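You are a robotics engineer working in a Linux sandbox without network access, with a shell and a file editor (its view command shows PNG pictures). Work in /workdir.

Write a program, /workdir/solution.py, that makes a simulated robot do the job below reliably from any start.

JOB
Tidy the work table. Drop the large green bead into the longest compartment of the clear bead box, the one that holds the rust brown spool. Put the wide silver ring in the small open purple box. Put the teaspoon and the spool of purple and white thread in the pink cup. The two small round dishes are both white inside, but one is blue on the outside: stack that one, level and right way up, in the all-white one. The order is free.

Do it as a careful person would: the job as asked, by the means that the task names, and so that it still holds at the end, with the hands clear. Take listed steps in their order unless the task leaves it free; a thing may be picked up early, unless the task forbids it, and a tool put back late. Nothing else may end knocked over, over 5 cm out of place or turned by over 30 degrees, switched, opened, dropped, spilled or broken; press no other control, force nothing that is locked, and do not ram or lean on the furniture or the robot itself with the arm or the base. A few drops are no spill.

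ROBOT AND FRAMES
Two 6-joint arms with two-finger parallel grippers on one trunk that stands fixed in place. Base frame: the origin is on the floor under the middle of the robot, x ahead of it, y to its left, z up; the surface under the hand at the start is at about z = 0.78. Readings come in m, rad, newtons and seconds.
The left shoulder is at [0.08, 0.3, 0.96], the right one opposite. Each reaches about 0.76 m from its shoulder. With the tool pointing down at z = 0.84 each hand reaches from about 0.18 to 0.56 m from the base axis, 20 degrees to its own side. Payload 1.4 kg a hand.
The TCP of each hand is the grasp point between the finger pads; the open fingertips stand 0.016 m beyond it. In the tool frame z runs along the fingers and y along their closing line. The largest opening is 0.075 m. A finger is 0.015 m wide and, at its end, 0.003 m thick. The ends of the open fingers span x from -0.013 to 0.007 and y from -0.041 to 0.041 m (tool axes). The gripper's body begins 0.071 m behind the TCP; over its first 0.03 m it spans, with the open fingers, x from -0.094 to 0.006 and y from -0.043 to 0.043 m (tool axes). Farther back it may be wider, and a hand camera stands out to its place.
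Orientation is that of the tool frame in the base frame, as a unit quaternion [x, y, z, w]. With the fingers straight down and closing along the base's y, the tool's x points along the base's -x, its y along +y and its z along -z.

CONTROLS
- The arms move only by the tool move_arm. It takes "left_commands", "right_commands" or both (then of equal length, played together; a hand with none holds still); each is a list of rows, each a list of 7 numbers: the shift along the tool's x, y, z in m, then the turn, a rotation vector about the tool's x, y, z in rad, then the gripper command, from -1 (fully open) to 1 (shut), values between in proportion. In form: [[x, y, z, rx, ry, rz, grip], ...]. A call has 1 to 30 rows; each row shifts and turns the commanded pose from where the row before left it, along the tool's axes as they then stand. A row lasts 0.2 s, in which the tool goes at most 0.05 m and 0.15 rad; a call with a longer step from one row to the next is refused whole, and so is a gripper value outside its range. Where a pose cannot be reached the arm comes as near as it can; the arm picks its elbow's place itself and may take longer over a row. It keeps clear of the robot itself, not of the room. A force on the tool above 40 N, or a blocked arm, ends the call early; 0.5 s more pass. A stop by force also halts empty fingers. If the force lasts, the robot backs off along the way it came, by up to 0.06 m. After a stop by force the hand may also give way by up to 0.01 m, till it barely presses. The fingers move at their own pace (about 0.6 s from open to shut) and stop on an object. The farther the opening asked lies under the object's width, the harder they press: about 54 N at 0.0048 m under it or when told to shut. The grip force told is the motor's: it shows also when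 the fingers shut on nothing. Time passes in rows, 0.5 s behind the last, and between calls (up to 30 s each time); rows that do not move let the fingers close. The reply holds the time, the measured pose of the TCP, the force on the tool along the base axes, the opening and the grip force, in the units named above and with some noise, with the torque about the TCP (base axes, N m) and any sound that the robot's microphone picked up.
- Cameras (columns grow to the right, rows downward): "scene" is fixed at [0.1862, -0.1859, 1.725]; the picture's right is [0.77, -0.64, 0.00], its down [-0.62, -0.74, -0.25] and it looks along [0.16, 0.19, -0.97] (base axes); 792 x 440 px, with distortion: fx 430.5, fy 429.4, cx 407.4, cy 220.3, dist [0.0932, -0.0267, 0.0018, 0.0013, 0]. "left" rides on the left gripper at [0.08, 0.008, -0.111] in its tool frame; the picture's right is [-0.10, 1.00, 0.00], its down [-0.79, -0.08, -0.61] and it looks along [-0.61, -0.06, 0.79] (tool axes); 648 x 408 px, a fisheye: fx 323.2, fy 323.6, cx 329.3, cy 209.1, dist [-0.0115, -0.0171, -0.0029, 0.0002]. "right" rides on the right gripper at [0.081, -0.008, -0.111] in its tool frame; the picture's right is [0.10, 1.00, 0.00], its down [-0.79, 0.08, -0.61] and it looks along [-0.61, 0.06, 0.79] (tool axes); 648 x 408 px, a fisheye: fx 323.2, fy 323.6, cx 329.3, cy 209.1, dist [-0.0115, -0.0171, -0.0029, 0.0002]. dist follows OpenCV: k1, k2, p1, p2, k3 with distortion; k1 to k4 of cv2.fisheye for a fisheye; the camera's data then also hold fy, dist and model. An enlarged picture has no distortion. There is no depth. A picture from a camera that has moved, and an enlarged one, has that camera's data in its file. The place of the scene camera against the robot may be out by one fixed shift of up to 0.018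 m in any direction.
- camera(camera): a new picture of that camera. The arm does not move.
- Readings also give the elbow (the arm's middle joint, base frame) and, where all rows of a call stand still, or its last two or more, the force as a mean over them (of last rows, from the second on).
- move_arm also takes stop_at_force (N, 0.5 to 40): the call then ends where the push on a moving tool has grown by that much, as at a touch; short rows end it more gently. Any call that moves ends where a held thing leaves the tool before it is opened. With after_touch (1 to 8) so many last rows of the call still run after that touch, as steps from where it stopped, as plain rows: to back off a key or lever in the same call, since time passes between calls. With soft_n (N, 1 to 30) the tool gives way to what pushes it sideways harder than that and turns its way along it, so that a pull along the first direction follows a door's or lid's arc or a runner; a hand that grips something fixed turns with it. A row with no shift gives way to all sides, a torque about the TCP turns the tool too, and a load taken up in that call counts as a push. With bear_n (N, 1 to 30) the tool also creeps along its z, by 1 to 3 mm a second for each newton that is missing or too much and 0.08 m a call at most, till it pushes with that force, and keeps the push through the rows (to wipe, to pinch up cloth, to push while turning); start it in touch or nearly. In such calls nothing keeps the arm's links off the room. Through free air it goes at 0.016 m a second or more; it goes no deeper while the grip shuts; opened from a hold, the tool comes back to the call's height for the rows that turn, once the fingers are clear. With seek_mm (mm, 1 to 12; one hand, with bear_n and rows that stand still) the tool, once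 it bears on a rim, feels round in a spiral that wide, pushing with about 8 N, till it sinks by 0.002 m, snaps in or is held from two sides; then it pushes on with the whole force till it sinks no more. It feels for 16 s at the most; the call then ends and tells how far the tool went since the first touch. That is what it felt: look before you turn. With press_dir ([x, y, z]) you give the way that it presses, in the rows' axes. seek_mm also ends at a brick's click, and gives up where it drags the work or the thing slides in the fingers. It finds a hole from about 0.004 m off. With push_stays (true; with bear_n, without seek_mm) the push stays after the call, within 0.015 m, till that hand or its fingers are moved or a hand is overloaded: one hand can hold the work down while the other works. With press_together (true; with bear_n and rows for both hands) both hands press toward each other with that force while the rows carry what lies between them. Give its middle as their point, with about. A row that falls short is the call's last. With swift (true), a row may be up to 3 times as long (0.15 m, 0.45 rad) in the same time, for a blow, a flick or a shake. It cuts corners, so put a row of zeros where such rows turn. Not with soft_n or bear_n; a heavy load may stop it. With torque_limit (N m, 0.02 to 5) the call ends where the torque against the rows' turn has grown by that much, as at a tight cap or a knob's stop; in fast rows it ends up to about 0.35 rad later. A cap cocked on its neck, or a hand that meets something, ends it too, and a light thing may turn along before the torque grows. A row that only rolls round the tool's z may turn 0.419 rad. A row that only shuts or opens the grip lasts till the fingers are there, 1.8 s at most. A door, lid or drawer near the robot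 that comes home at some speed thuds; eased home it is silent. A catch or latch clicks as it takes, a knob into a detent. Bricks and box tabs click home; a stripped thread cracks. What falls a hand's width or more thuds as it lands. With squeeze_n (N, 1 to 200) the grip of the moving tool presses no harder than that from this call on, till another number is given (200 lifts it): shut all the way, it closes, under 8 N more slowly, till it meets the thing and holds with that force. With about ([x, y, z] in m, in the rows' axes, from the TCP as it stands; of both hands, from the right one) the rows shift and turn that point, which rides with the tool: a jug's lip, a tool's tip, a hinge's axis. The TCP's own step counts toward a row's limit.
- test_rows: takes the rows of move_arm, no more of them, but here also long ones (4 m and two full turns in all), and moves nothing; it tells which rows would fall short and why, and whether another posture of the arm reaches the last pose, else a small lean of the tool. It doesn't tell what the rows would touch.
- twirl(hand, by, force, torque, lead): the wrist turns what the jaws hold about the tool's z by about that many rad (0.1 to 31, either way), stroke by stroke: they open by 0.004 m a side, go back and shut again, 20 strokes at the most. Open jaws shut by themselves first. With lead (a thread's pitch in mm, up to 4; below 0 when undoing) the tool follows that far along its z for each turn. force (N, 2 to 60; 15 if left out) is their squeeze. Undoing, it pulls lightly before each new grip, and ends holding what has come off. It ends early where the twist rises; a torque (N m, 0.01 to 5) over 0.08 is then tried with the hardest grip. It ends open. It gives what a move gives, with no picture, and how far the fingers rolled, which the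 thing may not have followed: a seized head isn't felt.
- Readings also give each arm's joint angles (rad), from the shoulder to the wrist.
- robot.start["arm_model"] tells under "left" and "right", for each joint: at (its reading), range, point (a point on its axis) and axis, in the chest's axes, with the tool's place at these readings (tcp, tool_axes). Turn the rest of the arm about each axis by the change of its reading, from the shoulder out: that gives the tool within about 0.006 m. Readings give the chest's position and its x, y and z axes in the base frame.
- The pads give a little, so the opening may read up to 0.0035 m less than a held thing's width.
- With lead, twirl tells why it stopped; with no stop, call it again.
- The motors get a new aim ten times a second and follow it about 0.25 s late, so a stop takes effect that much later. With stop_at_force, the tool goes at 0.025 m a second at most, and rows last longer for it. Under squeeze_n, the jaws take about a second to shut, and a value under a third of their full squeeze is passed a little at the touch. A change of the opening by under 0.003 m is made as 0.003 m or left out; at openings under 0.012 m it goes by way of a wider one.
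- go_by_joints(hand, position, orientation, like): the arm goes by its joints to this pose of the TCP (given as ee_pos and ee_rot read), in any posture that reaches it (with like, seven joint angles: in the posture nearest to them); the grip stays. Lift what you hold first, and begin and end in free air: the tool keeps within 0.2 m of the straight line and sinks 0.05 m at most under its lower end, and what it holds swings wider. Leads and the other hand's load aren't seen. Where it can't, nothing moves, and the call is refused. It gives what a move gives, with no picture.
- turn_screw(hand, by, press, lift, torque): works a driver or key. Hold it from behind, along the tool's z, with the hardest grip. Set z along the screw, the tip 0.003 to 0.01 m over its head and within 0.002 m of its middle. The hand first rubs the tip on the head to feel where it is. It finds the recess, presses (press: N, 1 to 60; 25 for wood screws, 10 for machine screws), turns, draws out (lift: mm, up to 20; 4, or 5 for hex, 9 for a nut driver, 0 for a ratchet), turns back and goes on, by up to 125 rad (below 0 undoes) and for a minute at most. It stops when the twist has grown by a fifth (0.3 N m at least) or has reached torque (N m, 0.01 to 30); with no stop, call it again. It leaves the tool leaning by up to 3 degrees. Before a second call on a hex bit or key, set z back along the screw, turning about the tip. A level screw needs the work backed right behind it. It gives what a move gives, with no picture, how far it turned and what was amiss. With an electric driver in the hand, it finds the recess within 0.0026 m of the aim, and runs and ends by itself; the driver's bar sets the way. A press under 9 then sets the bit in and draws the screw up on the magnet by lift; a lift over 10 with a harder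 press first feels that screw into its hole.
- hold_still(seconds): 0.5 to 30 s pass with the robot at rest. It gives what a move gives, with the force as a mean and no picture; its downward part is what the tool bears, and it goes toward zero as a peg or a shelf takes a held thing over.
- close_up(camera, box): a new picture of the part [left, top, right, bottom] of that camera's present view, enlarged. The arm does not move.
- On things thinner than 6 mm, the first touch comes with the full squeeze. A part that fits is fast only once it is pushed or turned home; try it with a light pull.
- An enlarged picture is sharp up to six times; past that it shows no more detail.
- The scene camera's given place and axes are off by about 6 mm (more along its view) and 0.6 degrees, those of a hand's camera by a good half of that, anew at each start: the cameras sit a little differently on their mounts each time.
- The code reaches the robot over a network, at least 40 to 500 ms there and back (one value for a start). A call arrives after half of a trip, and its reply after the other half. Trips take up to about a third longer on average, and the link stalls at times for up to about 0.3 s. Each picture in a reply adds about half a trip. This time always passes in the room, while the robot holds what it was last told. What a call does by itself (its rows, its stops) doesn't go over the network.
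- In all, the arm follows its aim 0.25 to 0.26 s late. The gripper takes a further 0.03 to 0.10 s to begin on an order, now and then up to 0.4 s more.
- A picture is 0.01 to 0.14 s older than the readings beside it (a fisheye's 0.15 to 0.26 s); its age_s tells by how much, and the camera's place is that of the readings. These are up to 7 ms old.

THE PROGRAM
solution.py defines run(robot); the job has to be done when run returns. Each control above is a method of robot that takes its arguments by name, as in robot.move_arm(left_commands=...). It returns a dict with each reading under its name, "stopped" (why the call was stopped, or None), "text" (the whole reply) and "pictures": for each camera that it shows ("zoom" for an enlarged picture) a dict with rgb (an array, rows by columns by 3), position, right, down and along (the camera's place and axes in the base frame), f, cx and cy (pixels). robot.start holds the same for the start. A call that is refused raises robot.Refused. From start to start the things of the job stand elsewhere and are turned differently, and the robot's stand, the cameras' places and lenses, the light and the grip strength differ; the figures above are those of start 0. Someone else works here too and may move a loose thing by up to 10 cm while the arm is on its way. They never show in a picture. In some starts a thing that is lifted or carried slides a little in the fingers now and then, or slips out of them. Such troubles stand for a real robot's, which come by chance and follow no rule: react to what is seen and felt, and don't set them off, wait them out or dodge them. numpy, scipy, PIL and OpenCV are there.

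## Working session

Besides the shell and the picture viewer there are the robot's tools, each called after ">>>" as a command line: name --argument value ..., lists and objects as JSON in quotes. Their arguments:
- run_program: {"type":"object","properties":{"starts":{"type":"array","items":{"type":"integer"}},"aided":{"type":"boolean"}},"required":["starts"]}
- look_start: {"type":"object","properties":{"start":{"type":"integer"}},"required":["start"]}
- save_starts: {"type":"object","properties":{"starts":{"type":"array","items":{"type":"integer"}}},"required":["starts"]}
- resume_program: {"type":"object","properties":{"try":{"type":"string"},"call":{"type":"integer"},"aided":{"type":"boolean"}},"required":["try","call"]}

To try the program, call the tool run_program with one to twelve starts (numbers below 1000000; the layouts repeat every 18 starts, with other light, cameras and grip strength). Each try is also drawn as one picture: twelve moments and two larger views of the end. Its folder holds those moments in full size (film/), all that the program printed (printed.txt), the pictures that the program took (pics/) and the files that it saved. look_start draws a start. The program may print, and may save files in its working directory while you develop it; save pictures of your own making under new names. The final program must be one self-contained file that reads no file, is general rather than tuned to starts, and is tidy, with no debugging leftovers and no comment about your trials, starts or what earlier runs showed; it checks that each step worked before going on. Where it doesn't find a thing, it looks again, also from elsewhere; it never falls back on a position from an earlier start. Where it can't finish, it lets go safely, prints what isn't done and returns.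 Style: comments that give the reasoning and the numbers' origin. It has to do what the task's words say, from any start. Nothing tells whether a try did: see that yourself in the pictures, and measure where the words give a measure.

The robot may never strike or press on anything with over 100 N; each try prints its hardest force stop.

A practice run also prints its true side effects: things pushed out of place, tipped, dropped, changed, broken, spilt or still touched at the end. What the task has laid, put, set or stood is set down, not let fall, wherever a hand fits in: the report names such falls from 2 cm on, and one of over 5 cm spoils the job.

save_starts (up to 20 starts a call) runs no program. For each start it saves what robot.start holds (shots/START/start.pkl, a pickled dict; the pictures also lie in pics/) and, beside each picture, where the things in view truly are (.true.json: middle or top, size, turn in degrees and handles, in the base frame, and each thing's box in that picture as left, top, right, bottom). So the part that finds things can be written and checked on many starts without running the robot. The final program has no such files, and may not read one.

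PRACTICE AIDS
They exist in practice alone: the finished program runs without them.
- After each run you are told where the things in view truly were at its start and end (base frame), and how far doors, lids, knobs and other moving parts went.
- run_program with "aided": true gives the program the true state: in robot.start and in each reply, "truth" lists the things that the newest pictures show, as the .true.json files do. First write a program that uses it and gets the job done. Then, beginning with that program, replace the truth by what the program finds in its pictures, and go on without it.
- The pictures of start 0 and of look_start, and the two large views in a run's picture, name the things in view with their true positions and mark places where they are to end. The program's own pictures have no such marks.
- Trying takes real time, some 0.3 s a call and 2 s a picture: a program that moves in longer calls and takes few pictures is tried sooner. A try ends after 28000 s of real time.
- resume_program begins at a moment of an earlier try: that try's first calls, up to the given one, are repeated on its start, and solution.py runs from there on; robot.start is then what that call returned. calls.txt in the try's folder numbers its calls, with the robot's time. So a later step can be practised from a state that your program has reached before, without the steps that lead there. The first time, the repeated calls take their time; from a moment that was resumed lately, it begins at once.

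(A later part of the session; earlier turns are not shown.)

```bash
cd /workdir && cat src/b_view.py
```

```text
# ------------------------------------------------------------------ seeing

# Tints of the things, as View.balanced_colours gives them; several where shade changes them.
TINTS = {
    "wood": [(0.0, 0.0)], "grey": [(-0.13, 0.18)], "green": [(-0.62, -0.15), (-0.45, -0.08)],
    "pink": [(0.12, 0.31), (0.21, 0.24)], "mat": [(0.40, 0.53)], "rust": [(0.44, 0.11), (0.55, 0.0)],
    "purple": [(0.06, 0.66), (0.16, 0.87), (0.16, 0.60)], "thread": [(-0.08, 0.42), (-0.07, 0.54)],
    "navy": [(-0.5, 0.58), (-0.35, 0.45)], "yellow": [(0.1, -0.4), (0.25, -0.6)]}


def above_surround(image, clear):
    steps = np.clip(image * clear * 100 + 128, 0, 255).astype(np.uint8)
    return image - (cv2.medianBlur(steps, 81).astype(np.float32) - 127.5) / 100


def camera_pose(arm, angles, seat_position, seat_axes):
    """True place and axes (right, down, along as columns) of a hand's camera, and of its tool."""
    tcp, tool = arm.kin.pose(angles + arm.offsets)
    return tcp + apply(tool, seat_position + arm.mount[3:]), tool @ turn(arm.mount[:3]) @ seat_axes, tcp, tool


class View:
    """One picture of a hand's fisheye camera, with the place it was taken from."""

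    def __init__(self, arm, picture):
        self.arm, self.rgb = arm, picture["rgb"]
        self.focal = np.array([picture["f"], picture["fy"]])
        self.middle = np.array([picture["cx"], picture["cy"]])
        self.lens = np.append(picture["dist"][::-1], 1.0)
        self.angles, self.opening = arm.read_angles, arm.opening
        tcp, tool = arm.kin.pose(self.angles)
        self.seat = ((picture["position"] - tcp + arm.kin.shift) @ tool,
                     tool.T @ np.array([picture["right"], picture["down"], picture["along"]]).T)
        self.play = np.zeros(6)     # what the joints' backlash adds in this one picture
        self.place()
        self.tint, self.light = self.balanced_colours()
        self.classes = {}

    def balanced_colours(self):
        """Each pixel's tint (log red and log blue over green) and log brightness, with
        the wood as zero: that takes out the camera's cast and exposure."""
        smooth = cv2.GaussianBlur(self.rgb.astype(np.float32), (0, 0), 0.8) + 8
        hue, saturation, value = cv2.split(cv2.cvtColor(smooth, cv2.COLOR_RGB2HSV))
        wood = self.clear & (hue > 20) & (hue < 55) & (saturation > 0.1) & (saturation < 0.4) & (value > 70)
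        if wood.sum() > 4000 or self.arm.wood is None:
            self.arm.wood = np.median(smooth[wood if wood.any() else self.clear], 0)
        logs = np.log(smooth / self.arm.wood)
        return logs[..., ::2] - logs[..., 1:2], logs.mean(2)

    def colour(self, name):
        """For each pixel how surely it is of this colour, from 0 to 1."""
        if not self.classes:
            weights = {key: sum(np.exp(-((self.tint - np.float32(tint)) ** 2).sum(2) / (2 * 0.07 ** 2))
                                for tint in tints) for key, tints in TINTS.items()}
            total = sum(weights.values()) + 1e-12
            self.classes = {key: weight / total for key, weight in weights.items()}
            lit = np.clip((self.light + 0.75) / 0.3, 0, 1)
            grey = self.classes.pop("grey")
            # Bare metal has no colour of its own; it is paler or brighter than what lies round it.
            paler = self.tint @ np.float32([-0.58, 0.81])
            shine = above_surround(paler, self.clear) / 0.2 + np.maximum(above_surround(self.light, self.clear), 0) / 0.6
            # On purple or on the mat, all that is grey stands out.
            ground = self.classes["purple"] + self.classes["mat"]
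            shine = np.maximum(shine, ground - above_surround(ground, self.clear))
            self.classes.update(white=grey * lit, black=(grey + self.classes["navy"]) * (1 - lit),
                                silver=np.clip(shine, 0, 1) * (grey + self.classes["wood"]),
                                spool=self.classes["thread"] + self.classes["yellow"])     # its core is yellow
            # Through the clear box shows whatever it holds; dark and blue lie both in it and beside it.
            self.classes["clear"] = 1 - self.classes["mat"] - self.classes["wood"] - np.maximum(
                self.classes["navy"], self.classes["black"]) / 2
        return self.classes[name]

    def take_changes_for(self, colour, earlier):
        """Let this colour be whatever differs from all these earlier views from the same stand.
        Shadows change the light alone, and over wide patches."""
        self.colour(colour)
        change = np.min([np.hypot(np.linalg.norm(self.tint - view.tint, axis=2) / 0.12,
                                  above_surround(self.light - view.light, self.clear) / 0.2) for view in earlier], 0)
        self.classes[colour] = np.clip(change - 0.15, 0, 1).astype(np.float32)

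    def place(self):
        """Work out the true poses by what is known of the arm's errors now."""
        self.position, self.axes, self.tcp, self.tool = camera_pose(self.arm, self.angles + self.play, *self.seat)
        self.clear = self.clear_of_hand()

    def pixels(self, points):
        return self.pixels_of_rays((points - self.position) @ self.axes)

    def pixels_of_rays(self, rays):
        side = np.hypot(rays[..., 0], rays[..., 1]) + 1e-9
        angle = np.minimum(np.arctan2(side, rays[..., 2]), 1.5)
        scale = angle * np.polyval(self.lens, angle ** 2) / side
        return self.middle + self.focal * rays[..., :2] * scale[..., None]

    def rays(self, pixels):
        """Unit rays through pixels, in the camera's axes."""
        flat = (pixels - self.middle) / self.focal
        size = np.linalg.norm(flat, axis=-1, keepdims=True) + 1e-9
        angle = size
        for _ in range(6):
            angle = size / np.polyval(self.lens, angle ** 2)
        return np.concatenate([flat / size * np.sin(angle), np.cos(angle)], -1)

    def on_plane(self, pixels, height):
        return meet_plane(self.position, self.rays(pixels) @ self.axes.T, height)

    def from_tool(self, points):
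        return self.tcp + points @ self.tool.T

    def clear_of_hand(self):
        """The pixels that show neither the hand itself nor the lens's black corners."""
        rows, columns = self.rgb.shape[:2]
        clear = np.zeros((rows, columns), np.uint8)
        cv2.circle(clear, tuple(map(int, self.middle)), int(self.focal[0]) - 3, 1, -1)
        body = [np.stack(grid([-0.097, 0.008], [y, y + 0.025], [-0.055, -0.08, -0.1, -0.15]), -1)
                for y in np.arange(-0.075, 0.07, 0.025)]
        return clear.astype(bool) & ~self.covered([self.from_tool(part) for part in finger_slices(self.opening) + body])

    def covered(self, parts):
        """The pixels that show these convex parts, and three more all round."""
        mask = np.zeros(self.rgb.shape[:2], np.uint8)
        for part in parts:
            cv2.fillConvexPoly(mask, cv2.convexHull(self.pixels(part).astype(np.int32)), 1)
        return cv2.dilate(mask, np.ones((7, 7), np.uint8)) > 0

    def sample(self, image, points):
        """The values of an image of this view where these points (a 2-D array of them) show."""
        return cv2.remap(image, self.pixels(points).astype(np.float32), None, cv2.INTER_LINEAR)

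    def sharpness(self, points):
        """About how many pixels show a square millimetre of a level surface at these points."""
        away = self.position - points
        return away[..., 2] / np.linalg.norm(away, axis=-1) ** 3 * (self.focal[0] / 1000) ** 2

    def sees(self, points):
        return self.sample(self.clear.astype(np.float32), points) > 0.99


def meet_plane(origin, rays, height):
    return origin + rays * ((height - origin[..., 2]) / np.minimum(rays[..., 2], -0.05))[..., None]


def plane_points(low, high, step, height):
    """A level grid of points; its first index runs along x, its second along y."""
    x, y = np.meshgrid(np.arange(low[0], high[0], step), np.arange(low[1], high[1], step), indexing="ij")
    return np.stack([x, y, np.full_like(x, height)], -1)


def overhead(views, images, points, weights):
    """The mean of one image for each view at these points; a sharper view counts more."""
    shares = [view.sample(weight.astype(np.float32), points) * view.sharpness(points) for view, weight in zip(views, weights)]
    total = sum(view.sample(image, points) * share for view, image, share in zip(views, images, shares))
    return (total / (sum(shares) + 0.5)).astype(np.float32)


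# ------------------------------------------------------------------ calibrating

REACH_LOW, REACH_HIGH = (0.15, -0.6), (0.9, 0.6)    # the part of the table within reach


def fingertip_pixels(views):
    """Where the two open fingertips show. They stay put and dark in all pictures
    of a hand while what lies behind them changes."""
    view = views[0]
    image = np.percentile([v.rgb.max(2) for v in views], 70, axis=0).astype(np.float32)
    tips = []
    for expected in view.pixels(view.from_tool(TIP_MARKS)):
        # The mount's error of some 3 mm moves a tip by up to 25 pixels.
        corner = np.round(expected).astype(int) - 30
        patch = cv2.resize(image[corner[1]:corner[1] + 70, corner[0]:corner[0] + 60], None,
                           fx=4, fy=4, interpolation=cv2.INTER_CUBIC)
        dark = patch < (np.median(patch[:30]) + np.percentile(patch[-30:], 10)) / 2
        _, labels, stats, _ = cv2.connectedComponentsWithStats(dark.astype(np.uint8))
        rows, columns = np.nonzero(labels == 1 + np.argmax(stats[1:, cv2.CC_STAT_AREA]))
        end = rows < rows.min() + 10
        tips.append(corner + (np.array([columns[end].mean(), rows.min() - 0.5]) - 1.5) / 4)
    return np.array(tips)


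# The corners of the open fingertips that stand highest in the picture.
TIP_MARKS = np.array([[FINGER_FRONT, y, TIP] for y in (-0.0392, 0.0392)])


def grain_map(view, points, lowest):
    """The table's fine pattern as seen from above, evened in contrast, and where it is
    in sight from an elevation of lowest or more."""
    grey = view.sample(np.log(view.rgb.mean(2, dtype=np.float32) + 10), points)
    fine = cv2.GaussianBlur(grey, (0, 0), 0.8) - cv2.GaussianBlur(grey, (0, 0), 5)
    fine /= np.sqrt(cv2.GaussianBlur(fine ** 2, (0, 0), 8) + 1e-5)
    return fine, view.sees(points) & (unit(view.position - points)[..., 2] > np.sin(lowest))


def fills(mask, half):
    """Where a patch of this half size lies wholly within a mask."""
    return cv2.erode(mask.astype(np.uint8), np.ones((2 * half, 2 * half), np.uint8)) > 0


def patch_spots(usable, spacing, edge):
    spots = np.zeros_like(usable)
    spots[edge:-edge:spacing, edge:-edge:spacing] = True
    return np.argwhere(spots & usable)


def patch_shift(first, second, i, j, half, room):
    """By how many cells the patch of one grain map at (i, j) lies off in another; None if it is not found."""
    edge = half + room
    fit = cv2.matchTemplate(second[i - edge:i + edge, j - edge:j + edge],
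                            first[i - half:i + half, j - half:j + half], cv2.TM_CCOEFF_NORMED)
    _, best, _, (column, row) = cv2.minMaxLoc(fit)
    if best < 0.55 or not (0 < row < 2 * room and 0 < column < 2 * room):
        return None
    return np.array([row - room + peak_offset(fit[row - 1:row + 2, column]),
                     column - room + peak_offset(fit[row, column - 1:column + 2]), 0])


def peak_offset(three):
    return 0.5 * (three[0] - three[2]) / min(three[0] - 2 * three[1] + three[2], -1e-6)


def softened(gaps):
    """Gaps, in units of their noise, so weighed that wrong matches count little.
    Neighbouring patches overlap, so each counts half."""
    size = (gaps ** 2).sum(1, keepdims=True) + 1e-9
    return (0.5 * gaps * np.sqrt(np.log1p(size) / size)).ravel()


def match_grain(views, step, search):
    """Find the same patches of table in pairs of views. Returns for each match the
    two views' numbers, the two rays, and whether the patch is of the knitted mat."""
    points = plane_points(REACH_LOW, REACH_HIGH, step, TABLE)
    half, room = int(0.021 / step), int(search / step)
    maps = [grain_map(view, points, rad(32)) for view in views]
    wood, mat = ([cv2.blur(view.sample(view.colour(colour), points), (2 * half, 2 * half)) > 0.8 for view in views]
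                 for colour in ("wood", "mat"))
    whole = [fills(seen, half) for _, seen in maps]
    matches = []
    for a, b in itertools.combinations(range(len(views)), 2):
        both = patch_spots(whole[a] & whole[b] & (wood[a] | mat[a]), half, half + room)
        for i, j in both[::len(both) // 40 + 1]:
            shift = patch_shift(maps[a][0], maps[b][0], i, j, half, room)
            if shift is not None:
                matches.append([a, b, *unit((points[i, j] - views[a].position) @ views[a].axes),
                                *unit((points[i, j] + step * shift - views[b].position) @ views[b].axes), mat[a][i, j]])
    return np.array(matches).reshape(-1, 9)


def calibrate(arms, views):
    """Fit the arms' errors so that all views agree on the table's pattern and the
    fingertips show where they are. Returns the number of matches that then agree."""
    own = [[k for k, view in enumerate(views) if view.arm is arm] for arm in arms]
    tips = [fingertip_pixels([views[k] for k in ks]) for ks in own]
    angles = np.array([view.angles for view in views])
    seats = [np.array([view.seat[k] for view in views]) for k in (0, 1)]
    told = [arm.kin.pose(angles[ks])[0].mean(0) for arm, ks in zip(arms, own)]
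    # Expected sizes of the unknowns, from the task's figures: per arm six zeros, the
    # mount's turn and shift and the arm's shift; the mat's thickness; per view the joints' play.
    spread = np.concatenate([np.tile([0.05] * 6 + [0.006] * 3 + [0.004] * 3 + [0.02] * 3, 2), [0.004],
                             np.tile([0.002, 0.002, 0.002, 0.005, 0.005, 0.005], len(views))])

    def adopt(x):
        x = np.append(x, np.zeros(len(spread) - len(x))) * spread
        for arm, errors in zip(arms, x[:30].reshape(2, 15)):
            arm.offsets, arm.mount, arm.kin.shift = errors[:6], errors[6:12], errors[12:]
        return x[30], x[31:].reshape(-1, 6)

    def misfit(x, matches, noise):
        mat, play = adopt(x)
        position, axes, others = np.zeros((len(views), 3)), np.zeros((len(views), 3, 3)), [x]
        for arm, ks, seen, middle in zip(arms, own, tips, told):
            position[ks], axes[ks], tcp, tool = camera_pose(arm, angles[ks] + play[ks], seats[0][ks], seats[1][ks])
            marks = (tcp[:, None] + TIP_MARKS @ np.swapaxes(tool, 1, 2) - position[ks, None]) @ axes[ks]
            others.append((views[ks[0]].pixels_of_rays(marks.mean(0)) - seen).ravel() / 0.3)
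            others.append((tcp.mean(0) - middle) / 0.008)   # on the whole the TCP is read about right
        a, b = matches[:, :2].astype(int).T
        height = TABLE + mat * matches[:, 8]
        gap = (meet_plane(position[a], apply(axes[a], matches[:, 2:5]), height)
               - meet_plane(position[b], apply(axes[b], matches[:, 5:8]), height))[:, :2] / noise
        return np.concatenate([softened(gap), *others])

    # From coarse to fine; the joints' play is let in only at the last stage.
    x = np.zeros(31)
    for step, search, noises in ((0.002, 0.05, (0.015, 0.004)), (0.002, 0.02, (0.002,)), (0.001, 0.005, (0.0007,))):
        matches = match_grain(views, step, search)
        if step < 0.002:
            x = np.append(x, np.zeros(6 * len(views)))
        for noise in noises:
            x = least_squares(misfit, x, args=(matches, noise), max_nfev=12, ftol=1e-4).x
        for view, play in zip(views, adopt(x)[1]):
            view.play = play
            view.place()
    gaps = np.linalg.norm(misfit(x, matches, 0.0007)[:2 * len(matches)].reshape(-1, 2), axis=1)
    return int((gaps < 0.5).sum())


class Grain:
    """A map of the pattern of wood and mat, a millimetre a cell, made from calibrated views.
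    It tells later views where they truly are: sag changes with the posture, by up to 5 mm."""

    def __init__(self, views, mat):
        self.points = plane_points(REACH_LOW, REACH_HIGH, 0.001, TABLE)
        self.on_mat = mat.beside(self.points) < 0
        self.points[self.on_mat, 2] = MAT
        total, weights = np.zeros((2, *self.points.shape[:2]), np.float32)
        for view in views:
            fine, usable = self.seen_in(view)
            weight = cv2.blur(fills(usable, 5).astype(np.float32), (9, 9)) * view.sharpness(self.points) ** 2
            total += fine * weight
            weights += weight
        self.pattern, self.known = total / (weights + 1e-3), weights > 0.01

    def seen_in(self, view):
        fine, seen = grain_map(view, self.points, rad(22))
        wood, mat = (view.sample(view.colour(colour), self.points) for colour in ("wood", "mat"))
        return fine, seen & (np.where(self.on_mat, mat, wood) > 0.5)

    def locate(self, view):
        """Fit the joints' play in this view. False if too little of the pattern shows in it."""
        def gaps(x):
            position, axes, _, _ = camera_pose(view.arm, view.angles + spread * x, *view.seat)
            return (meet_plane(position, rays @ axes.T, targets[:, 2]) - targets)[:, :2]

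        half, spread, x = 14, 0.008, np.zeros(6)
        for room, noises in ((16, (0.004, 0.0015)), (4, (0.0007,))):
            fine, usable = self.seen_in(view)
            spots = patch_spots(fills(usable & self.known, half - 4), 10, half + room)
            found = [(self.points[i, j], shift) for i, j in spots[::len(spots) // 400 + 1]
                     if (shift := patch_shift(fine, self.pattern, i, j, half, room)) is not None]
            if len(found) < 15:
                return False
            seen, shifts = np.swapaxes(found, 0, 1)
            rays, targets = unit((seen - view.position) @ view.axes), seen + 0.001 * shifts
            for noise in noises:
                x = least_squares(lambda x: np.append(softened(gaps(x) / noise), x), x, max_nfev=15).x
            # Most matches must agree, on a play that joints can have.
            if np.median(np.linalg.norm(gaps(x), axis=1)) > 0.002 or np.abs(x).max() > 4:
                return False
            view.play = spread * x
            view.place()
        return True
```

```bash
cd /workdir && cat dev/full.py dev/log.py && cat tv.sh && cat show.py && ls runs | tail -20 && W=150 ./tv.sh 026_start61 | head -220
```

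```text
TRACE = open('trace.txt', 'w')
NAMES={'large green ceramic bead':'bead','wide silver ring':'ring','flat bracelet box':'purple box','long cell of the bead box':'bead box','bead spoon':'spoon','weighing cup':'cup','spool of purple and white waxed thread':'spool','dish for finished pieces':'blue dish','trinket dish':'white dish'}
DEV = {}
def tr(*a):
    R = DEV['R']; t = next((l[3]['t'] for l in LOG[::-1] if l[0] != 'note' and 't' in l[3]), 0)
    pics = sum(l[0] == 'camera' for l in LOG)
    print('%3d p%d %5.1f' % (R.n, pics, t), *a, file=TRACE, flush=True)
def mm(v): return '(' + ' '.join('%.1f' % (1000 * x) for x in v) + ')'
def vs_truth(th):
    T = {NAMES.get(k): v for k, v in DEV['R'].truth.items()}
    p = th.at(np.array([0, CELL_Y, 0])) if th.name == 'bead box' else th.middle
    s = '%s %s c%.2f s%.2f' % (th.name, p.round(3), th.contrast, th.seen)
    if th.name in T:
        t = T[th.name]; P = th.shape.period
        s += ' err' + mm(p - np.array(t.get('centre') or t['top']))
        if P: s += ' %.0f' % np.degrees((heading_of(th.axes[:, 0]) - rad(t['yaw']) + P / 2) % P - P / 2)
    return s
def wrap_fn(owner, name, after=None, before=None):
    f = owner[name] if isinstance(owner, dict) else getattr(owner, name)
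    def g(*a, **k):
        if before: before(*a, **k)
        t0 = time.process_time()
        try: r = f(*a, **k)
        except Setback as e:
            if not getattr(e, 'told', 0): tr('SETBACK in', name, e); e.told = 1
            raise
        DEV['dt'] = time.process_time() - t0
        if after: after(r, *a, **k)
        return r
    if isinstance(owner, dict): owner[name] = g
    else: setattr(owner, name, g)
def posetext(tcp, axes):
    z = axes[:, 2]
    return '%s h%d t%d camz%+.0f' % (tcp.round(3), np.degrees(heading_of(z)), np.degrees(np.arccos(np.clip(-z[2], -1, 1))), 1000 * (axes @ CAMERA_SEAT)[2])
def snap(bench):
    return dict(things={n: (t.position, t.axes) for n, t in bench.things.items()},
                held={a.name: (a.held.name, a.held.position, a.held.axes) for a in bench.arms if a.held})
def after_survey(r, b):
    for th in b.things.values(): tr('survey', vs_truth(th))
    pickle.dump(dict(cal=[(a.offsets, a.mount, a.kin.shift) for a in b.arms], slabs=[s and vars(s) for s in (b.mat, b.scale)], clutter=b.clutter.astype(np.float32), **snap(b)), open('bench.pkl', 'wb'))
G = globals()
wrap_fn(Bench, '__init__', lambda r, b, robot: DEV.update(B=b))
wrap_fn(Bench, 'survey', after_survey)
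wrap_fn(Bench, 'follow_up', lambda r, b, n, *a, **k: tr('follow_up', r, vs_truth(b.things[n]) if n in b.things else n))
wrap_fn(Bench, 'find_again', lambda r, b, n: tr('found', r, vs_truth(b.things[n]) if n in b.things else n), lambda b, n, *a: tr('find_again', n))
wrap_fn(Bench, 'travel', lambda r, b, a, g, *x: r or tr('NO WAY', a.name, posetext(*a.kin.pose(g))))
wrap_fn(Arm, 'look', lambda r, a: a.grain and (note('play', r.play), tr('  look', a.name[0], mm(a.pose[0] - a.kin.pose(a.read_angles + a.offsets)[0]))), lambda a: note('state', snap(DEV['B'])))
wrap_fn(Arm, 'advance', lambda r, a, *x, **k: tr('  adv' if r else 'BLOCKED', a.name[0], mm(a.miss), 'lead', mm(a.kin.pose(a.command)[0] - a.kin.pose(a.aim)[0]), 'z%.4f' % a.pose[0][2], 'F', np.round(a.readings[a.name + '_ft_force'])))
wrap_fn(Arm, 'allows', lambda r, a, p: r or tr('DISALLOWED', a.name, posetext(*a.kin.pose(p[-1])), LOG[-1][3].get('text', '')[:200].replace(chr(10), ' ')))
wrap_fn(Arm, 'set_opening', lambda r, a, *x, **k: tr('  opening', a.name[0], x, a.opening, a.readings[a.name + '_grip_force'], a.pose[0].round(4)))
wrap_fn(G, 'plan_grasp', lambda r, b, j, *a: tr('GRASP' if not any(x.held for x in b.arms) else '  prospect', j.name, '%.0f' % r[0], r[1] and r[1].name, r[1] and posetext(r[2].tcps, r[2].axes), 'cpu%.0f' % DEV['dt']))
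def after_place(r, b, arm, j, held, *a):
    if arm.held is held and r[1] is not None:
        th = held.out_of(r[1].tcps, r[1].axes)
        tr('PLACE', j.name, '%.0f' % r[0], posetext(r[1].tcps, r[1].axes), 'low%.3f' % th.at(th.shape.points)[:, 2].min(), 'held', mm(held.middle), held.axes[:, 0].round(2), held.axes[:, 2].round(2), 'c%.2f' % held.contrast, 'open', arm.opening, vs_truth(arm.carried()).split('err')[-1])
wrap_fn(G, 'plan_place', after_place)
wrap_fn(G, 'is_done', lambda r, b, j, *a: tr('DONE', j.name, r, vs_truth(b.things[j.name]) if j.name in b.things else ''))
for n_ in ('take', 'put', 'lay_down', 'close_in'): wrap_fn(G, n_)
_run = run
def run(robot):
    def body(R):
        DEV['R'] = R; _run(R)
    dev_run(robot, body)

def before_let_go(bench, arm, *a):
    if DEV['R'].truth: DEV['R'].camera(camera=arm.name)
    th = arm.carried()
    tr('RELEASE', vs_truth(th), 'low%.3f' % th.at(th.shape.points)[:, 2].min(), 'tilt', DEV['R'].truth.get({v: k for k, v in NAMES.items()}[th.name], {}).get('tilt'))
wrap_fn(G, 'let_go', None, before_let_go)
def in_hand_after(r, j, b, arm, v, beside):
    if r is not None: tr('HOLD', 'moved %.1f' % (1000 * apart(arm.carried(), r)), 'turn %.1f' % np.degrees(np.linalg.norm(turn_between(arm.carried().axes, r.axes))), vs_truth(r), 'tilt %.0f' % np.degrees(np.arccos(r.axes[2, 2])), DEV['R'].truth.get({v: k for k, v in NAMES.items()}[r.name], {}).get('tilt'))
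    elif j.name != 'spoon' or len(beside) > 2: tr('HOLD unseen', j.name)
for c_ in (DishJob, SpoolJob, SpoonJob): wrap_fn(c_, 'in_hand', in_hand_after)
wrap_fn(Bench, 'notice_changes', lambda r, b, *a: [tr('NOTICED', vs_truth(t)) for n, t in b.things.items() if t is not DEV['nb'].get(n)], lambda b, *a: DEV.update(nb=dict(b.things)))


# ---- development only
import pickle, time, traceback
LOG = []
class Logged:
    def __init__(s, robot):
        s._r = robot; s.start = robot.start; s.Refused = robot.Refused; s.n = 0; s.truth = {}
        s.note_truth(robot.start)
        LOG.append(('start', 0, {}, s.strip(robot.start)))
    def note_truth(s, r):
        t = r.get('truth')
        if t:
            for k in (t['things'] if isinstance(t, dict) and 'things' in t else t):
                if isinstance(k, dict): s.truth[k['name']] = k
    def strip(s, r):
        d = {k: v for k, v in r.items() if k not in ('pictures',)}
        d['pictures'] = {c: {k: v for k, v in p.items() if k != 'rgb'} for c, p in r.get('pictures', {}).items()}
        return d
    def __getattr__(s, name):
        f = getattr(s._r, name)
        def call(**kw):
            r = f(**kw); s.n += 1; s.note_truth(r)
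            LOG.append((name, s.n, kw, s.strip(r)))
            return r
        return call
def note(*a):
    LOG.append(('note', 0, {}, a))
def dev_run(robot, body):
    R = Logged(robot); t0 = time.process_time()
    try: body(R)
    except Exception: print(traceback.format_exc()[-900:])
    finally:
        pickle.dump(LOG, open('log.pkl', 'wb')); print('calls', R.n, 'cpu %.0f' % (time.process_time() - t0))
#!/bin/bash
f=runs/$1/trace.txt
[ -f $f ] || f=$(ls runs/$1*/trace.txt | head -1)
sed -n "/${2:-GRASP}/,/${3:-zzzz}/p" $f | grep -v -E "  adv|  look|  opening . \\(0.0[0-7][0-9]|${X:-zzzz}" | cut -c1-${W:-170}
"""show.py run out-cols k k k[:colour] ..."""
exec(open('off.py').read())
d=glob.glob('runs/'+sys.argv[1]+'*')[0]; ks=[a.split(':') for a in sys.argv[3:]]
B,V=replay(d,0,[int(k[0]) for k in ks]); ims=[]
for k in ks:
    v=V[int(k[0])]
    if len(k)==1: ims.append(draw(v,[*v.things.values(),*v.held.values()]))
    elif k[1]=='raw': ims.append(bgr(v))
    elif k[1]=='c': ims.append(classpic(v))
    else: ims.append(cv2.cvtColor((np.clip(v.colour(k[1]),0,1)*v.clear*255).astype(np.uint8),cv2.COLOR_GRAY2BGR))
mont(ims,int(sys.argv[2]),'v/s.png',1 if int(sys.argv[2])<3 else 0.75,sys.argv[3:])
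022_start15
022_start16
022_start17
022_start5
022_start9
023_start0
023_start10
023_start3
023_start7
024_start10
024_start16
024_start3
025_start0
025_start7
026_start58
026_start59
026_start60
026_start61
026_start62
026_start63
 48 p22  85.4 GRASP bead -16 left [0.585 0.145 0.798] h-14 t24 camz+69 cpu1
 52 p23 120.0 follow_up True bead [0.59  0.144 0.787] c0.98 s1.00 err(-1.8 -0.4 0.0)
 54 p24 123.3 follow_up True bead [0.591 0.143 0.787] c0.96 s1.00 err(-1.4 -0.6 0.0)
 61 p24 134.3   opening l (0.0, 25) 0.0173 22.2 [0.5834 0.1437 0.799 ]
 62 p24 136.8 PLACE bead -18 [0.745 0.138 0.844] h-14 t62 camz-2 low0.830 held (-1.5 -0.0 13.7) [-0.88  0.26  0.39] [-0.41  0.   -0.91] c0.00 open 0.0
 67 p26 142.6 follow_up True bead box [0.758 0.2   0.784] c0.66 s1.00 err(-1.9 0.4 -2.0) -0
 67 p26 142.6 PLACE bead -20 [0.745 0.138 0.844] h-14 t62 camz-2 low0.830 held (-1.5 -0.0 13.7) [-0.88  0.26  0.39] [-0.41  0.   -0.91] c0.00 open 0.0
 74 p28 152.1 PLACE bead -18 [0.745 0.138 0.844] h-14 t62 camz-2 low0.830 held (-1.5 -0.0 13.7) [-0.88  0.26  0.39] [-0.41  0.   -0.91] c0.00 open 0.0
 80 p29 159.7 RELEASE bead [0.758 0.136 0.838] c0.00 s0.00 err(0.7 -1.3 1.8) low0.829 tilt 45
 88 p31 174.2 follow_up True bead box [0.758 0.2   0.784] c0.66 s1.00 err(-1.9 0.4 -2.0) -0
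 91 p32 176.6 follow_up True bead box [0.758 0.2   0.784] c0.66 s1.00 err(-1.9 0.4 -2.0) -0
 91 p32 176.6 DONE bead False bead [0.757 0.136 0.837] c0.00 s0.00 err(6.5 34.7 43.5)
 95 p32 188.1 find_again bead
138 p45 257.6 found False bead [0.757 0.136 0.837] c0.00 s0.00 err(6.5 34.7 43.5)
144 p47 268.6 follow_up True bead box [0.758 0.2   0.784] c0.66 s1.00 err(-1.9 0.4 -2.0) -0
147 p48 270.9 follow_up True bead box [0.758 0.2   0.784] c0.66 s1.00 err(-1.9 0.4 -2.0) -0
147 p48 270.9 DONE bead False bead [0.757 0.136 0.837] c0.00 s0.00 err(6.5 34.7 43.5)
151 p48 282.4 GRASP ring -2 left [0.513 0.291 0.796] h0 t0 camz+111 cpu3
155 p49 291.0 follow_up True ring [0.513 0.29  0.784] c0.68 s1.00 err(-1.8 -0.2 1.5)
159 p50 296.6 follow_up True ring [0.513 0.29  0.784] c0.78 s1.00 err(-1.7 -0.1 1.5)
164 p50 305.9   opening l (0.0, 25) 0.0278 22.4 [0.5123 0.2903 0.796 ]
165 p50 308.4 PLACE ring -8 [0.492 0.203 0.807] h29 t34 camz+47 low0.788 held (-0.4 -0.0 11.5) [-0.  1.  0.] [ 0.  0. -1.] c0.00 open 0.0278 (-1.7 1.4
168 p51 313.8 follow_up True purple box [0.498 0.207 0.793] c0.96 s0.99 err(-1.9 0.6 0.0) -1
168 p51 313.8 PLACE ring -8 [0.492 0.203 0.807] h29 t34 camz+47 low0.788 held (-0.4 -0.0 11.5) [-0.  1.  0.] [ 0.  0. -1.] c0.00 open 0.0278 (-2.7 0.7
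171 p52 318.6 PLACE ring -8 [0.492 0.203 0.807] h29 t34 camz+47 low0.788 held (-0.4 -0.0 11.5) [-0.  1.  0.] [ 0.  0. -1.] c0.00 open 0.0278 (-3.4 -0.
177 p53 327.2 RELEASE ring [0.498 0.207 0.798] c0.00 s0.00 err(-3.2 -0.2 2.3) low0.789 tilt 35
185 p55 339.4 follow_up True purple box [0.498 0.207 0.793] c0.87 s1.00 err(-1.8 1.1 0.0) 0
185 p55 339.4 DONE ring True ring [0.5   0.209 0.788] c0.65 s1.00 err(-2.6 0.0 1.5)
187 p55 344.2 GRASP blue dish 11 right [ 0.698 -0.089  0.824] h7 t48 camz+74 cpu0
188 p55 345.4   opening r (0.02,) 0.0206 0.0 [ 0.2475 -0.5092  0.981 ]
191 p56 349.8 follow_up True blue dish [ 0.753 -0.086  0.827] c0.92 s1.00 err(-5.0 -1.0 13.2)
194 p57 354.3 follow_up True blue dish [ 0.753 -0.086  0.826] c0.88 s0.92 err(-5.2 -1.3 12.3)
198 p57 361.4   opening r (0.0, 45) 0.0111 42.3 [ 0.6961 -0.09    0.8259]
199 p57 363.7 PLACE blue dish 6 [ 0.435 -0.229  0.816] h0 t48 camz+74 low0.794 held (-3.8 40.4 41.9) [-0.13  0.66  0.74] [-0.    0.74 -0.67] c0.00 ope
202 p58 367.3 HOLD moved 5.8 turn 5.5 blue dish [ 0.493 -0.233  0.877] c0.74 s0.00 err(-4.7 0.1 12.9) tilt 5 6
202 p58 367.3 follow_up True white dish [ 0.494 -0.233  0.792] c0.91 s0.98 err(-3.2 -0.6 0.0)
202 p58 367.3 PLACE blue dish 3 [ 0.436 -0.228  0.821] h3 t44 camz+85 low0.794 held (-5.0 39.9 41.9) [-0.13  0.72  0.68] [ 0.07  0.69 -0.72] c0.00 ope
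207 p59 374.6 HOLD moved 2.3 turn 0.4 blue dish [ 0.494 -0.232  0.839] c0.76 s0.00 err(-1.8 -1.1 12.4) tilt 0 0
207 p59 374.6 PLACE blue dish 5 [ 0.434 -0.228  0.822] h3 t43 camz+86 low0.794 held (-4.9 40.9 43.8) [-0.13  0.72  0.68] [ 0.07  0.69 -0.72] c0.00 ope
214 p60 383.3 RELEASE blue dish [ 0.495 -0.231  0.821] c0.00 s0.00 err(-2.5 2.0 15.7) low0.796 tilt 2
222 p62 397.8 DONE blue dish True blue dish [ 0.495 -0.234  0.815] c0.85 s0.00 err(-2.0 -0.8 11.6)
224 p62 402.8 GRASP spool -19 right [ 0.505 -0.028  0.806] h-12 t22 camz+76 cpu1
228 p63 409.7 follow_up True spool [ 0.534 -0.049  0.799] c0.87 s1.00 err(-2.9 -0.5 0.0) -0
230 p64 413.2 follow_up True spool [ 0.534 -0.049  0.799] c0.81 s1.00 err(-2.9 -0.6 0.0) 0
237 p64 424.0   opening r (0.0, 25) 0.0379 24.9 [ 0.5041 -0.028   0.8037]
238 p64 426.7 SETBACK in take the right arm was stopped: stopped in row 7 (right hand): the held thing left the tool; the commanded pose is now the me
243 p64 435.1 find_again spool
249 p66 442.7 found True spool [ 0.53  -0.045  0.799] c0.82 s1.00 err(-2.7 -0.1 0.0) -0
251 p66 447.7 GRASP spool -24 right [ 0.501 -0.024  0.806] h-11 t22 camz+76 cpu1
255 p67 454.4 follow_up True spool [ 0.531 -0.046  0.799] c0.87 s1.00 err(-2.1 -0.7 0.0) 0
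260 p68 461.3 follow_up True spool [ 0.533 -0.047  0.799] c0.83 s1.00 err(0.2 -2.5 0.0) 0
266 p68 470.9   opening r (0.0, 25) 0.0378 23.8 [ 0.5026 -0.0263  0.804 ]
267 p68 473.5 PLACE spool -13 [0.424 0.037 0.88 ] h-29 t64 camz+121 low0.796 held (-33.2 0.0 17.6) [ 0.94  0.   -0.34] [-0.34  0.17 -0.93] c0.00 open 
274 p70 486.9 HOLD moved 5.8 turn 1.7 spool [0.422 0.039 0.926] c0.73 s0.97 err(-3.3 1.0 -3.9) 7 tilt 82 84
274 p70 486.9 follow_up True cup [0.421 0.04  0.818] c0.91 s1.00 err(-2.2 0.8 -0.5)
274 p70 486.9 PLACE spool -14 [0.425 0.038 0.89 ] h-29 t65 camz+119 low0.802 held (-38.0 0.0 17.4) [ 0.95  0.   -0.31] [-0.31  0.17 -0.94] c0.00 open 
280 p72 493.7 HOLD moved 0.9 turn 0.5 spool [0.423 0.036 0.907] c0.74 s0.95 err(-2.8 1.2 -2.7) -2 tilt 84 85
280 p72 493.7 PLACE spool -14 [0.425 0.037 0.89 ] h-29 t66 camz+118 low0.802 held (-38.4 -0.0 17.0) [ 0.95  0.   -0.31] [-0.3   0.17 -0.94] c0.00 open
288 p73 506.8 RELEASE spool [0.425 0.037 0.847] c0.00 s0.00 err(-3.8 1.9 -4.1) -2 low0.800 tilt 86
296 p75 518.4 follow_up True cup [0.421 0.04  0.818] c0.79 s0.77 err(-2.4 1.1 -0.5)
296 p75 518.4 DONE spool True spool [0.423 0.038 0.827] c0.00 s0.00 err(-3.0 1.1 -2.1) 43
300 p75 528.7 GRASP spoon -0 left [0.363 0.21  0.796] h94 t7 camz+121 cpu2
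304 p76 536.0 follow_up True spoon [0.362 0.227 0.787] c0.70 s1.00 err(-2.3 1.4 0.2) -0
307 p77 540.5 follow_up True spoon [0.362 0.228 0.787] c0.58 s1.00 err(-2.5 1.5 0.2) -0
313 p77 550.4   opening l (0.0, 25) 0.0065 24.5 [0.3634 0.2094 0.7984]
314 p77 552.8 SETBACK in take the left arm was stopped: stopped in row 8 (left hand): the held thing left the tool; the commanded pose is now the meas
319 p77 561.4 find_again spoon
325 p79 567.7 found True spoon [0.363 0.218 0.787] c0.69 s1.00 err(-2.8 1.7 0.2) 0
327 p79 571.3 GRASP spoon -8 left [0.364 0.186 0.797] h5 t9 camz+109 cpu1
331 p80 578.3 follow_up True spoon [0.364 0.219 0.787] c0.69 s0.80 err(-2.2 3.0 0.2) -0
333 p81 581.5 follow_up True spoon [0.364 0.219 0.787] c0.51 s0.77 err(-2.4 2.9 0.2) 0
341 p81 593.6   opening l (0.0, 25) 0.0069 27.8 [0.3639 0.1864 0.7979]
342 p81 595.9 SETBACK in take the left arm was stopped: stopped in row 7 (left hand): the held thing left the tool; the commanded pose is now the meas
347 p81 604.7 find_again spoon
353 p83 611.6 found True spoon [0.366 0.213 0.787] c0.69 s1.00 err(-2.8 2.1 0.2) 1
355 p83 616.4 GRASP spoon -10 left [0.37  0.197 0.797] h-172 t9 camz+109 cpu1
359 p84 623.2 follow_up True spoon [0.367 0.213 0.787] c0.56 s1.00 err(-1.8 2.3 0.2) -1
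363 p85 628.6 follow_up True spoon [0.405 0.154 0.787] c0.73 s0.88 err(-3.5 1.4 0.2) -1
363 p85 628.6 SETBACK in take the spoon is not where it was
366 p85 636.8 find_again spoon
372 p87 644.0 found True spoon [0.406 0.155 0.787] c0.68 s1.00 err(-2.6 1.7 0.2) 0
374 p87 649.1 GRASP spoon -32 left [0.409 0.14  0.796] h-80 t10 camz+95 cpu0
378 p88 654.8 follow_up True spoon [0.407 0.155 0.787] c0.57 s0.86 err(-2.3 2.4 0.2) -1
380 p89 658.1 follow_up True spoon [0.407 0.154 0.787] c0.46 s0.97 err(-2.3 1.4 0.2) -1
387 p89 669.0   opening l (0.0, 25) 0.0061 44.6 [0.4095 0.1379 0.7984]
388 p89 671.6 SETBACK in take the left arm was stopped: stopped in row 8 (left hand): the held thing left the tool; the commanded pose is now the meas
393 p89 680.2 find_again spoon
399 p91 687.0 found True spoon [0.406 0.137 0.787] c0.60 s1.00 err(-2.7 1.0 0.2) 0
401 p91 691.6 GRASP spoon -18 right [0.408 0.108 0.798] h62 t17 camz+87 cpu0
405 p92 698.4 follow_up True spoon [0.406 0.135 0.787] c0.75 s0.67 err(-2.6 -1.1 0.2) -1
409 p93 703.9 follow_up True spoon [0.4   0.138 0.787] c0.72 s0.44 err(-8.8 1.9 0.2) -8
409 p93 703.9 SETBACK in take the spoon is not where it was
412 p93 713.1 find_again bead
455 p106 779.7 found False bead [0.757 0.136 0.837] c0.00 s0.00 err(6.5 34.7 43.5)
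461 p108 790.8 follow_up True bead box [0.758 0.2   0.784] c0.66 s1.00 err(-1.9 0.4 -2.0) -0
464 p109 793.2 follow_up True bead box [0.758 0.2   0.784] c0.66 s1.00 err(-1.9 0.4 -2.0) -0
464 p109 793.2 DONE bead False bead [0.757 0.136 0.837] c0.00 s0.00 err(6.5 34.7 43.5)
464 p109 793.2 find_again spoon
474 p111 812.0 found True spoon [0.406 0.137 0.787] c0.66 s1.00 err(-2.7 0.9 0.2) 0
476 p111 817.0 GRASP spoon -18 right [0.408 0.107 0.798] h62 t17 camz+87 cpu0
480 p112 823.7 follow_up True spoon [0.407 0.135 0.787] c0.76 s0.69 err(-2.2 -1.4 0.2) 0
482 p113 826.9 follow_up True spoon [0.399 0.135 0.787] c0.70 s0.45 err(-9.6 -0.9 0.2) -9
482 p113 826.9 SETBACK in take the spoon is not where it was
485 p113 836.1 find_again spoon
491 p115 843.3 found True spoon [0.406 0.137 0.787] c0.67 s1.00 err(-2.6 1.0 0.2) 1
493 p115 848.4 GRASP spoon -22 right [0.408 0.108 0.798] h62 t17 camz+87 cpu0
497 p116 855.0 follow_up True spoon [0.407 0.135 0.787] c0.74 s0.71 err(-2.5 -0.5 0.2) -1
502 p118 861.5 follow_up True spoon [0.401 0.147 0.787] c0.73 s0.46 err(-8.3 11.1 0.2) -8
502 p118 861.5 SETBACK in take the spoon is not where it was
505 p118 870.2 find_again spoon
511 p120 877.4 found True spoon [0.406 0.137 0.787] c0.64 s1.00 err(-2.6 1.0 0.2) 0
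513 p120 882.4 GRASP spoon -26 right [0.408 0.108 0.798] h62 t17 camz+87 cpu0
517 p121 889.1 follow_up True spoon [0.406 0.136 0.787] c0.75 s0.70 err(-2.6 -0.2 0.2) -1
522 p123 895.8 follow_up True spoon [0.401 0.147 0.787] c0.74 s0.45 err(-7.6 10.8 0.2) -8
522 p123 895.8 SETBACK in take the spoon is not where it was
525 p123 904.3 find_again spoon
531 p125 911.7 found True spoon [0.406 0.137 0.787] c0.64 s1.00 err(-2.5 1.1 0.2) 0
533 p125 916.8 GRASP spoon -30 right [0.408 0.108 0.798] h62 t17 camz+87 cpu0
537 p126 923.4 follow_up True spoon [0.406 0.135 0.787] c0.74 s0.69 err(-2.8 -0.6 0.2) -1
539 p127 926.7 follow_up True spoon [0.401 0.137 0.787] c0.73 s0.44 err(-8.4 0.9 0.2) -8
539 p127 926.7 SETBACK in take the spoon is not where it was
542 p127 936.0 find_again spoon
548 p129 943.4 found True spoon [0.407 0.137 0.787] c0.65 s1.00 err(-2.5 0.9 0.2) 1
550 p129 948.6 GRASP spoon -34 right [0.408 0.107 0.798] h62 t17 camz+87 cpu0
554 p130 955.2 follow_up True spoon [0.406 0.135 0.787] c0.77 s0.68 err(-2.5 -0.6 0.2) -0
558 p131 960.7 follow_up True spoon [0.4   0.136 0.787] c0.70 s0.43 err(-9.1 -0.1 0.2) -9
558 p131 960.7 SETBACK in take the spoon is not where it was
```

```bash
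cd /workdir && cat t33.py t34.py && python3 t34.py 026 && python3 t33.py 026; cat runs/026_start61/printed.txt | tail -30; ls runs/026_start61 | head -20
```

```text
import glob,re,collections,sys
R=collections.defaultdict(list)
for d in sorted(x for p in sys.argv[1:] for x in glob.glob('runs/'+p+'*')):
    try: L=open(d+'/trace.txt').read().split('\n')
    except: continue
    cur=None
    for l in L:
        m=re.search(r'GRASP (.*?) -?\d+ (left|right) \[(.*?)\] (h\S+ t\S+)',l)
        if m: name=m.group(1); g=m.group(4); z=float(m.group(3).split()[2]); cur=None
        m=re.search(r'opening . \(0.0, \d+\) (\S+) (\S+) \[(.*)\]',l)
        if m and cur is None: cur=[d[5:],g,float(m.group(1)),float(m.group(2)),round(1000*(float(m.group(3).split()[2])-z),1),float(l.split()[2]),'']; R[name].append(cur)
        if cur and not cur[-1]:
            if 'SETBACK' in l: cur[-1]='LOST after %.0fs %s'%(float(l.split()[2])-cur[5],l.split('SETBACK in ')[1][:8])
            if 'RELEASE' in l or 'DROP' in l: cur[-1]='ok'
for n,r in R.items():
    if n=='blue dish' and len(sys.argv)>2: continue
    ok=[x for x in r if x[-1]=='ok']
    print(n,len(r),'ok openings',min(x[2] for x in ok),max(x[2] for x in ok),'force',min(x[3] for x in ok),max(x[3] for x in ok),'dz',min(x[4] for x in ok),max(x[4] for x in ok))
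    for x in r:
        if x[-1]!='ok': print('   ',x)
import pickle,glob,sys,numpy as np
for d in sorted(x for p in sys.argv[1:] for x in glob.glob('runs/'+p+'*')):
    try: log=pickle.load(open(d+'/log.pkl','rb'))
    except: continue
    M=[l for l in log if l[0]=='move_arm']
    for i,(name,n,kw,r) in enumerate(M):
        if r.get('stopped') and 'left the tool' in r['stopped']:
            h='left' if 'left_commands' in kw else 'right'
            p=M[i-1][3]; nx=M[i+1][3]
            snd=[l for l in r['text'].split('\n') if 'sound' in l.lower() or 'thud' in l]
            print(d[5:].ljust(12),n,h[0],r['stopped'][8:16],'of',len(kw[h+'_commands']),'open %.4f>%.4f>%.4f'%(p[h+'_opening'],r[h+'_opening'],nx[h+'_opening']),'F %.0f>%.0f'%(p[h+'_grip_force'],r[h+'_grip_force']),'z %.3f>%.3f'%(p[h+'_ee_pos'][2],r[h+'_ee_pos'][2]),snd)
026_start58  162 l in row 7 of 9 open 0.0378>0.0084>0.0000 F 22>0 z 0.809>0.860 []
026_start59  129 r in row 5 of 21 open 0.0099>0.0000>0.0000 F 44>32 z 0.850>0.963 []
026_start59  234 r in row 8 of 9 open 0.0063>0.0000>0.0000 F 24>43 z 0.803>0.857 []
026_start59  259 l in row 7 of 8 open 0.0065>0.0004>0.0004 F 34>0 z 0.799>0.854 []
026_start61  238 r in row 7 of 9 open 0.0379>0.0103>0.0000 F 25>0 z 0.812>0.866 []
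026_start61  314 l in row 8 of 8 open 0.0065>0.0000>0.0000 F 24>40 z 0.795>0.845 []
026_start61  342 l in row 7 of 8 open 0.0069>0.0000>0.0000 F 28>39 z 0.797>0.845 []
026_start61  388 l in row 8 of 8 open 0.0061>0.0000>0.0000 F 45>39 z 0.798>0.852 []
026_start62  252 l in row 7 of 9 open 0.0070>0.0000>0.0000 F 48>34 z 0.801>0.852 []
bead 6 ok openings 0.0168 0.0174 force 21.7 23.5 dz -1.0 2.9
ring 6 ok openings 0.0269 0.0281 force 20.3 22.4 dz -0.3 1.0
blue dish 7 ok openings 0.0095 0.0114 force 35.4 49.7 dz 1.9 4.8
    ['026_start59', 'h22 t48', 0.0099, 44.0, 4.2, 270.8, 'LOST after 5s travel t']
spool 8 ok openings 0.0376 0.0384 force 21.0 23.9 dz -2.6 0.5
    ['026_start58', 'h-116 t26', 0.0378, 21.7, -1.7, 323.4, 'LOST after 3s take the']
    ['026_start61', 'h-12 t22', 0.0379, 24.9, -2.3, 424.0, 'LOST after 3s take the']
spoon 12 ok openings 0.0061 0.007 force 21.6 52.7 dz 0.3 2.2
    ['026_start59', 'h-7 t17', 0.0063, 24.4, 0.1, 483.7, 'LOST after 3s take the']
    ['026_start59', 'h-58 t34', 0.0065, 33.5, 0.8, 530.6, 'LOST after 3s take the']
    ['026_start61', 'h94 t7', 0.0065, 24.5, 2.4, 550.4, 'LOST after 2s take the']
    ['026_start61', 'h5 t9', 0.0069, 27.8, 0.9, 593.6, 'LOST after 2s take the']
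    ['026_start61', 'h-80 t10', 0.0061, 44.6, 2.4, 669.0, 'LOST after 3s take the']
    ['026_start62', 'h-20 t14', 0.0, 0.1, 7.9, 431.1, 'LOST after 13s take the']
    ['026_start62', 'h-29 t14', 0.007, 47.5, 0.5, 497.0, 'LOST after 3s take the']
Setback with the bead: it is not seen to rest in the bead box.
Setback with the spool: the right arm was stopped: stopped in row 7 (right hand): the held thing left the tool; the commanded pose is now the measured one.
Setback with the spoon: the left arm was stopped: stopped in row 8 (left hand): the held thing left the tool; the commanded pose is now the measured one.
Setback with the spoon: the left arm was stopped: stopped in row 7 (left hand): the held thing left the tool; the commanded pose is now the measured one.
Setback with the spoon: the spoon is not where it was.
Setback with the spoon: the left arm was stopped: stopped in row 8 (left hand): the held thing left the tool; the commanded pose is now the measured one.
Setback with the spoon: the spoon is not where it was.
Setback with the spoon: the spoon is not where it was.
Setback with the spoon: the spoon is not where it was.
Setback with the spoon: the spoon is not where it was.
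Setback with the spoon: the spoon is not where it was.
Setback with the spoon: the spoon is not where it was.
Not done: the bead in the bead box; it is nowhere to be seen.
The ring is in the purple box.
The blue dish is in the white dish.
The spool is in the cup.
Not done: the spoon in the cup; the spoon is not where it was.
calls 561 cpu 125
bench.pkl
calls.txt
film
film.png
log.pkl
pics
printed.txt
solution.py
trace.txt
```

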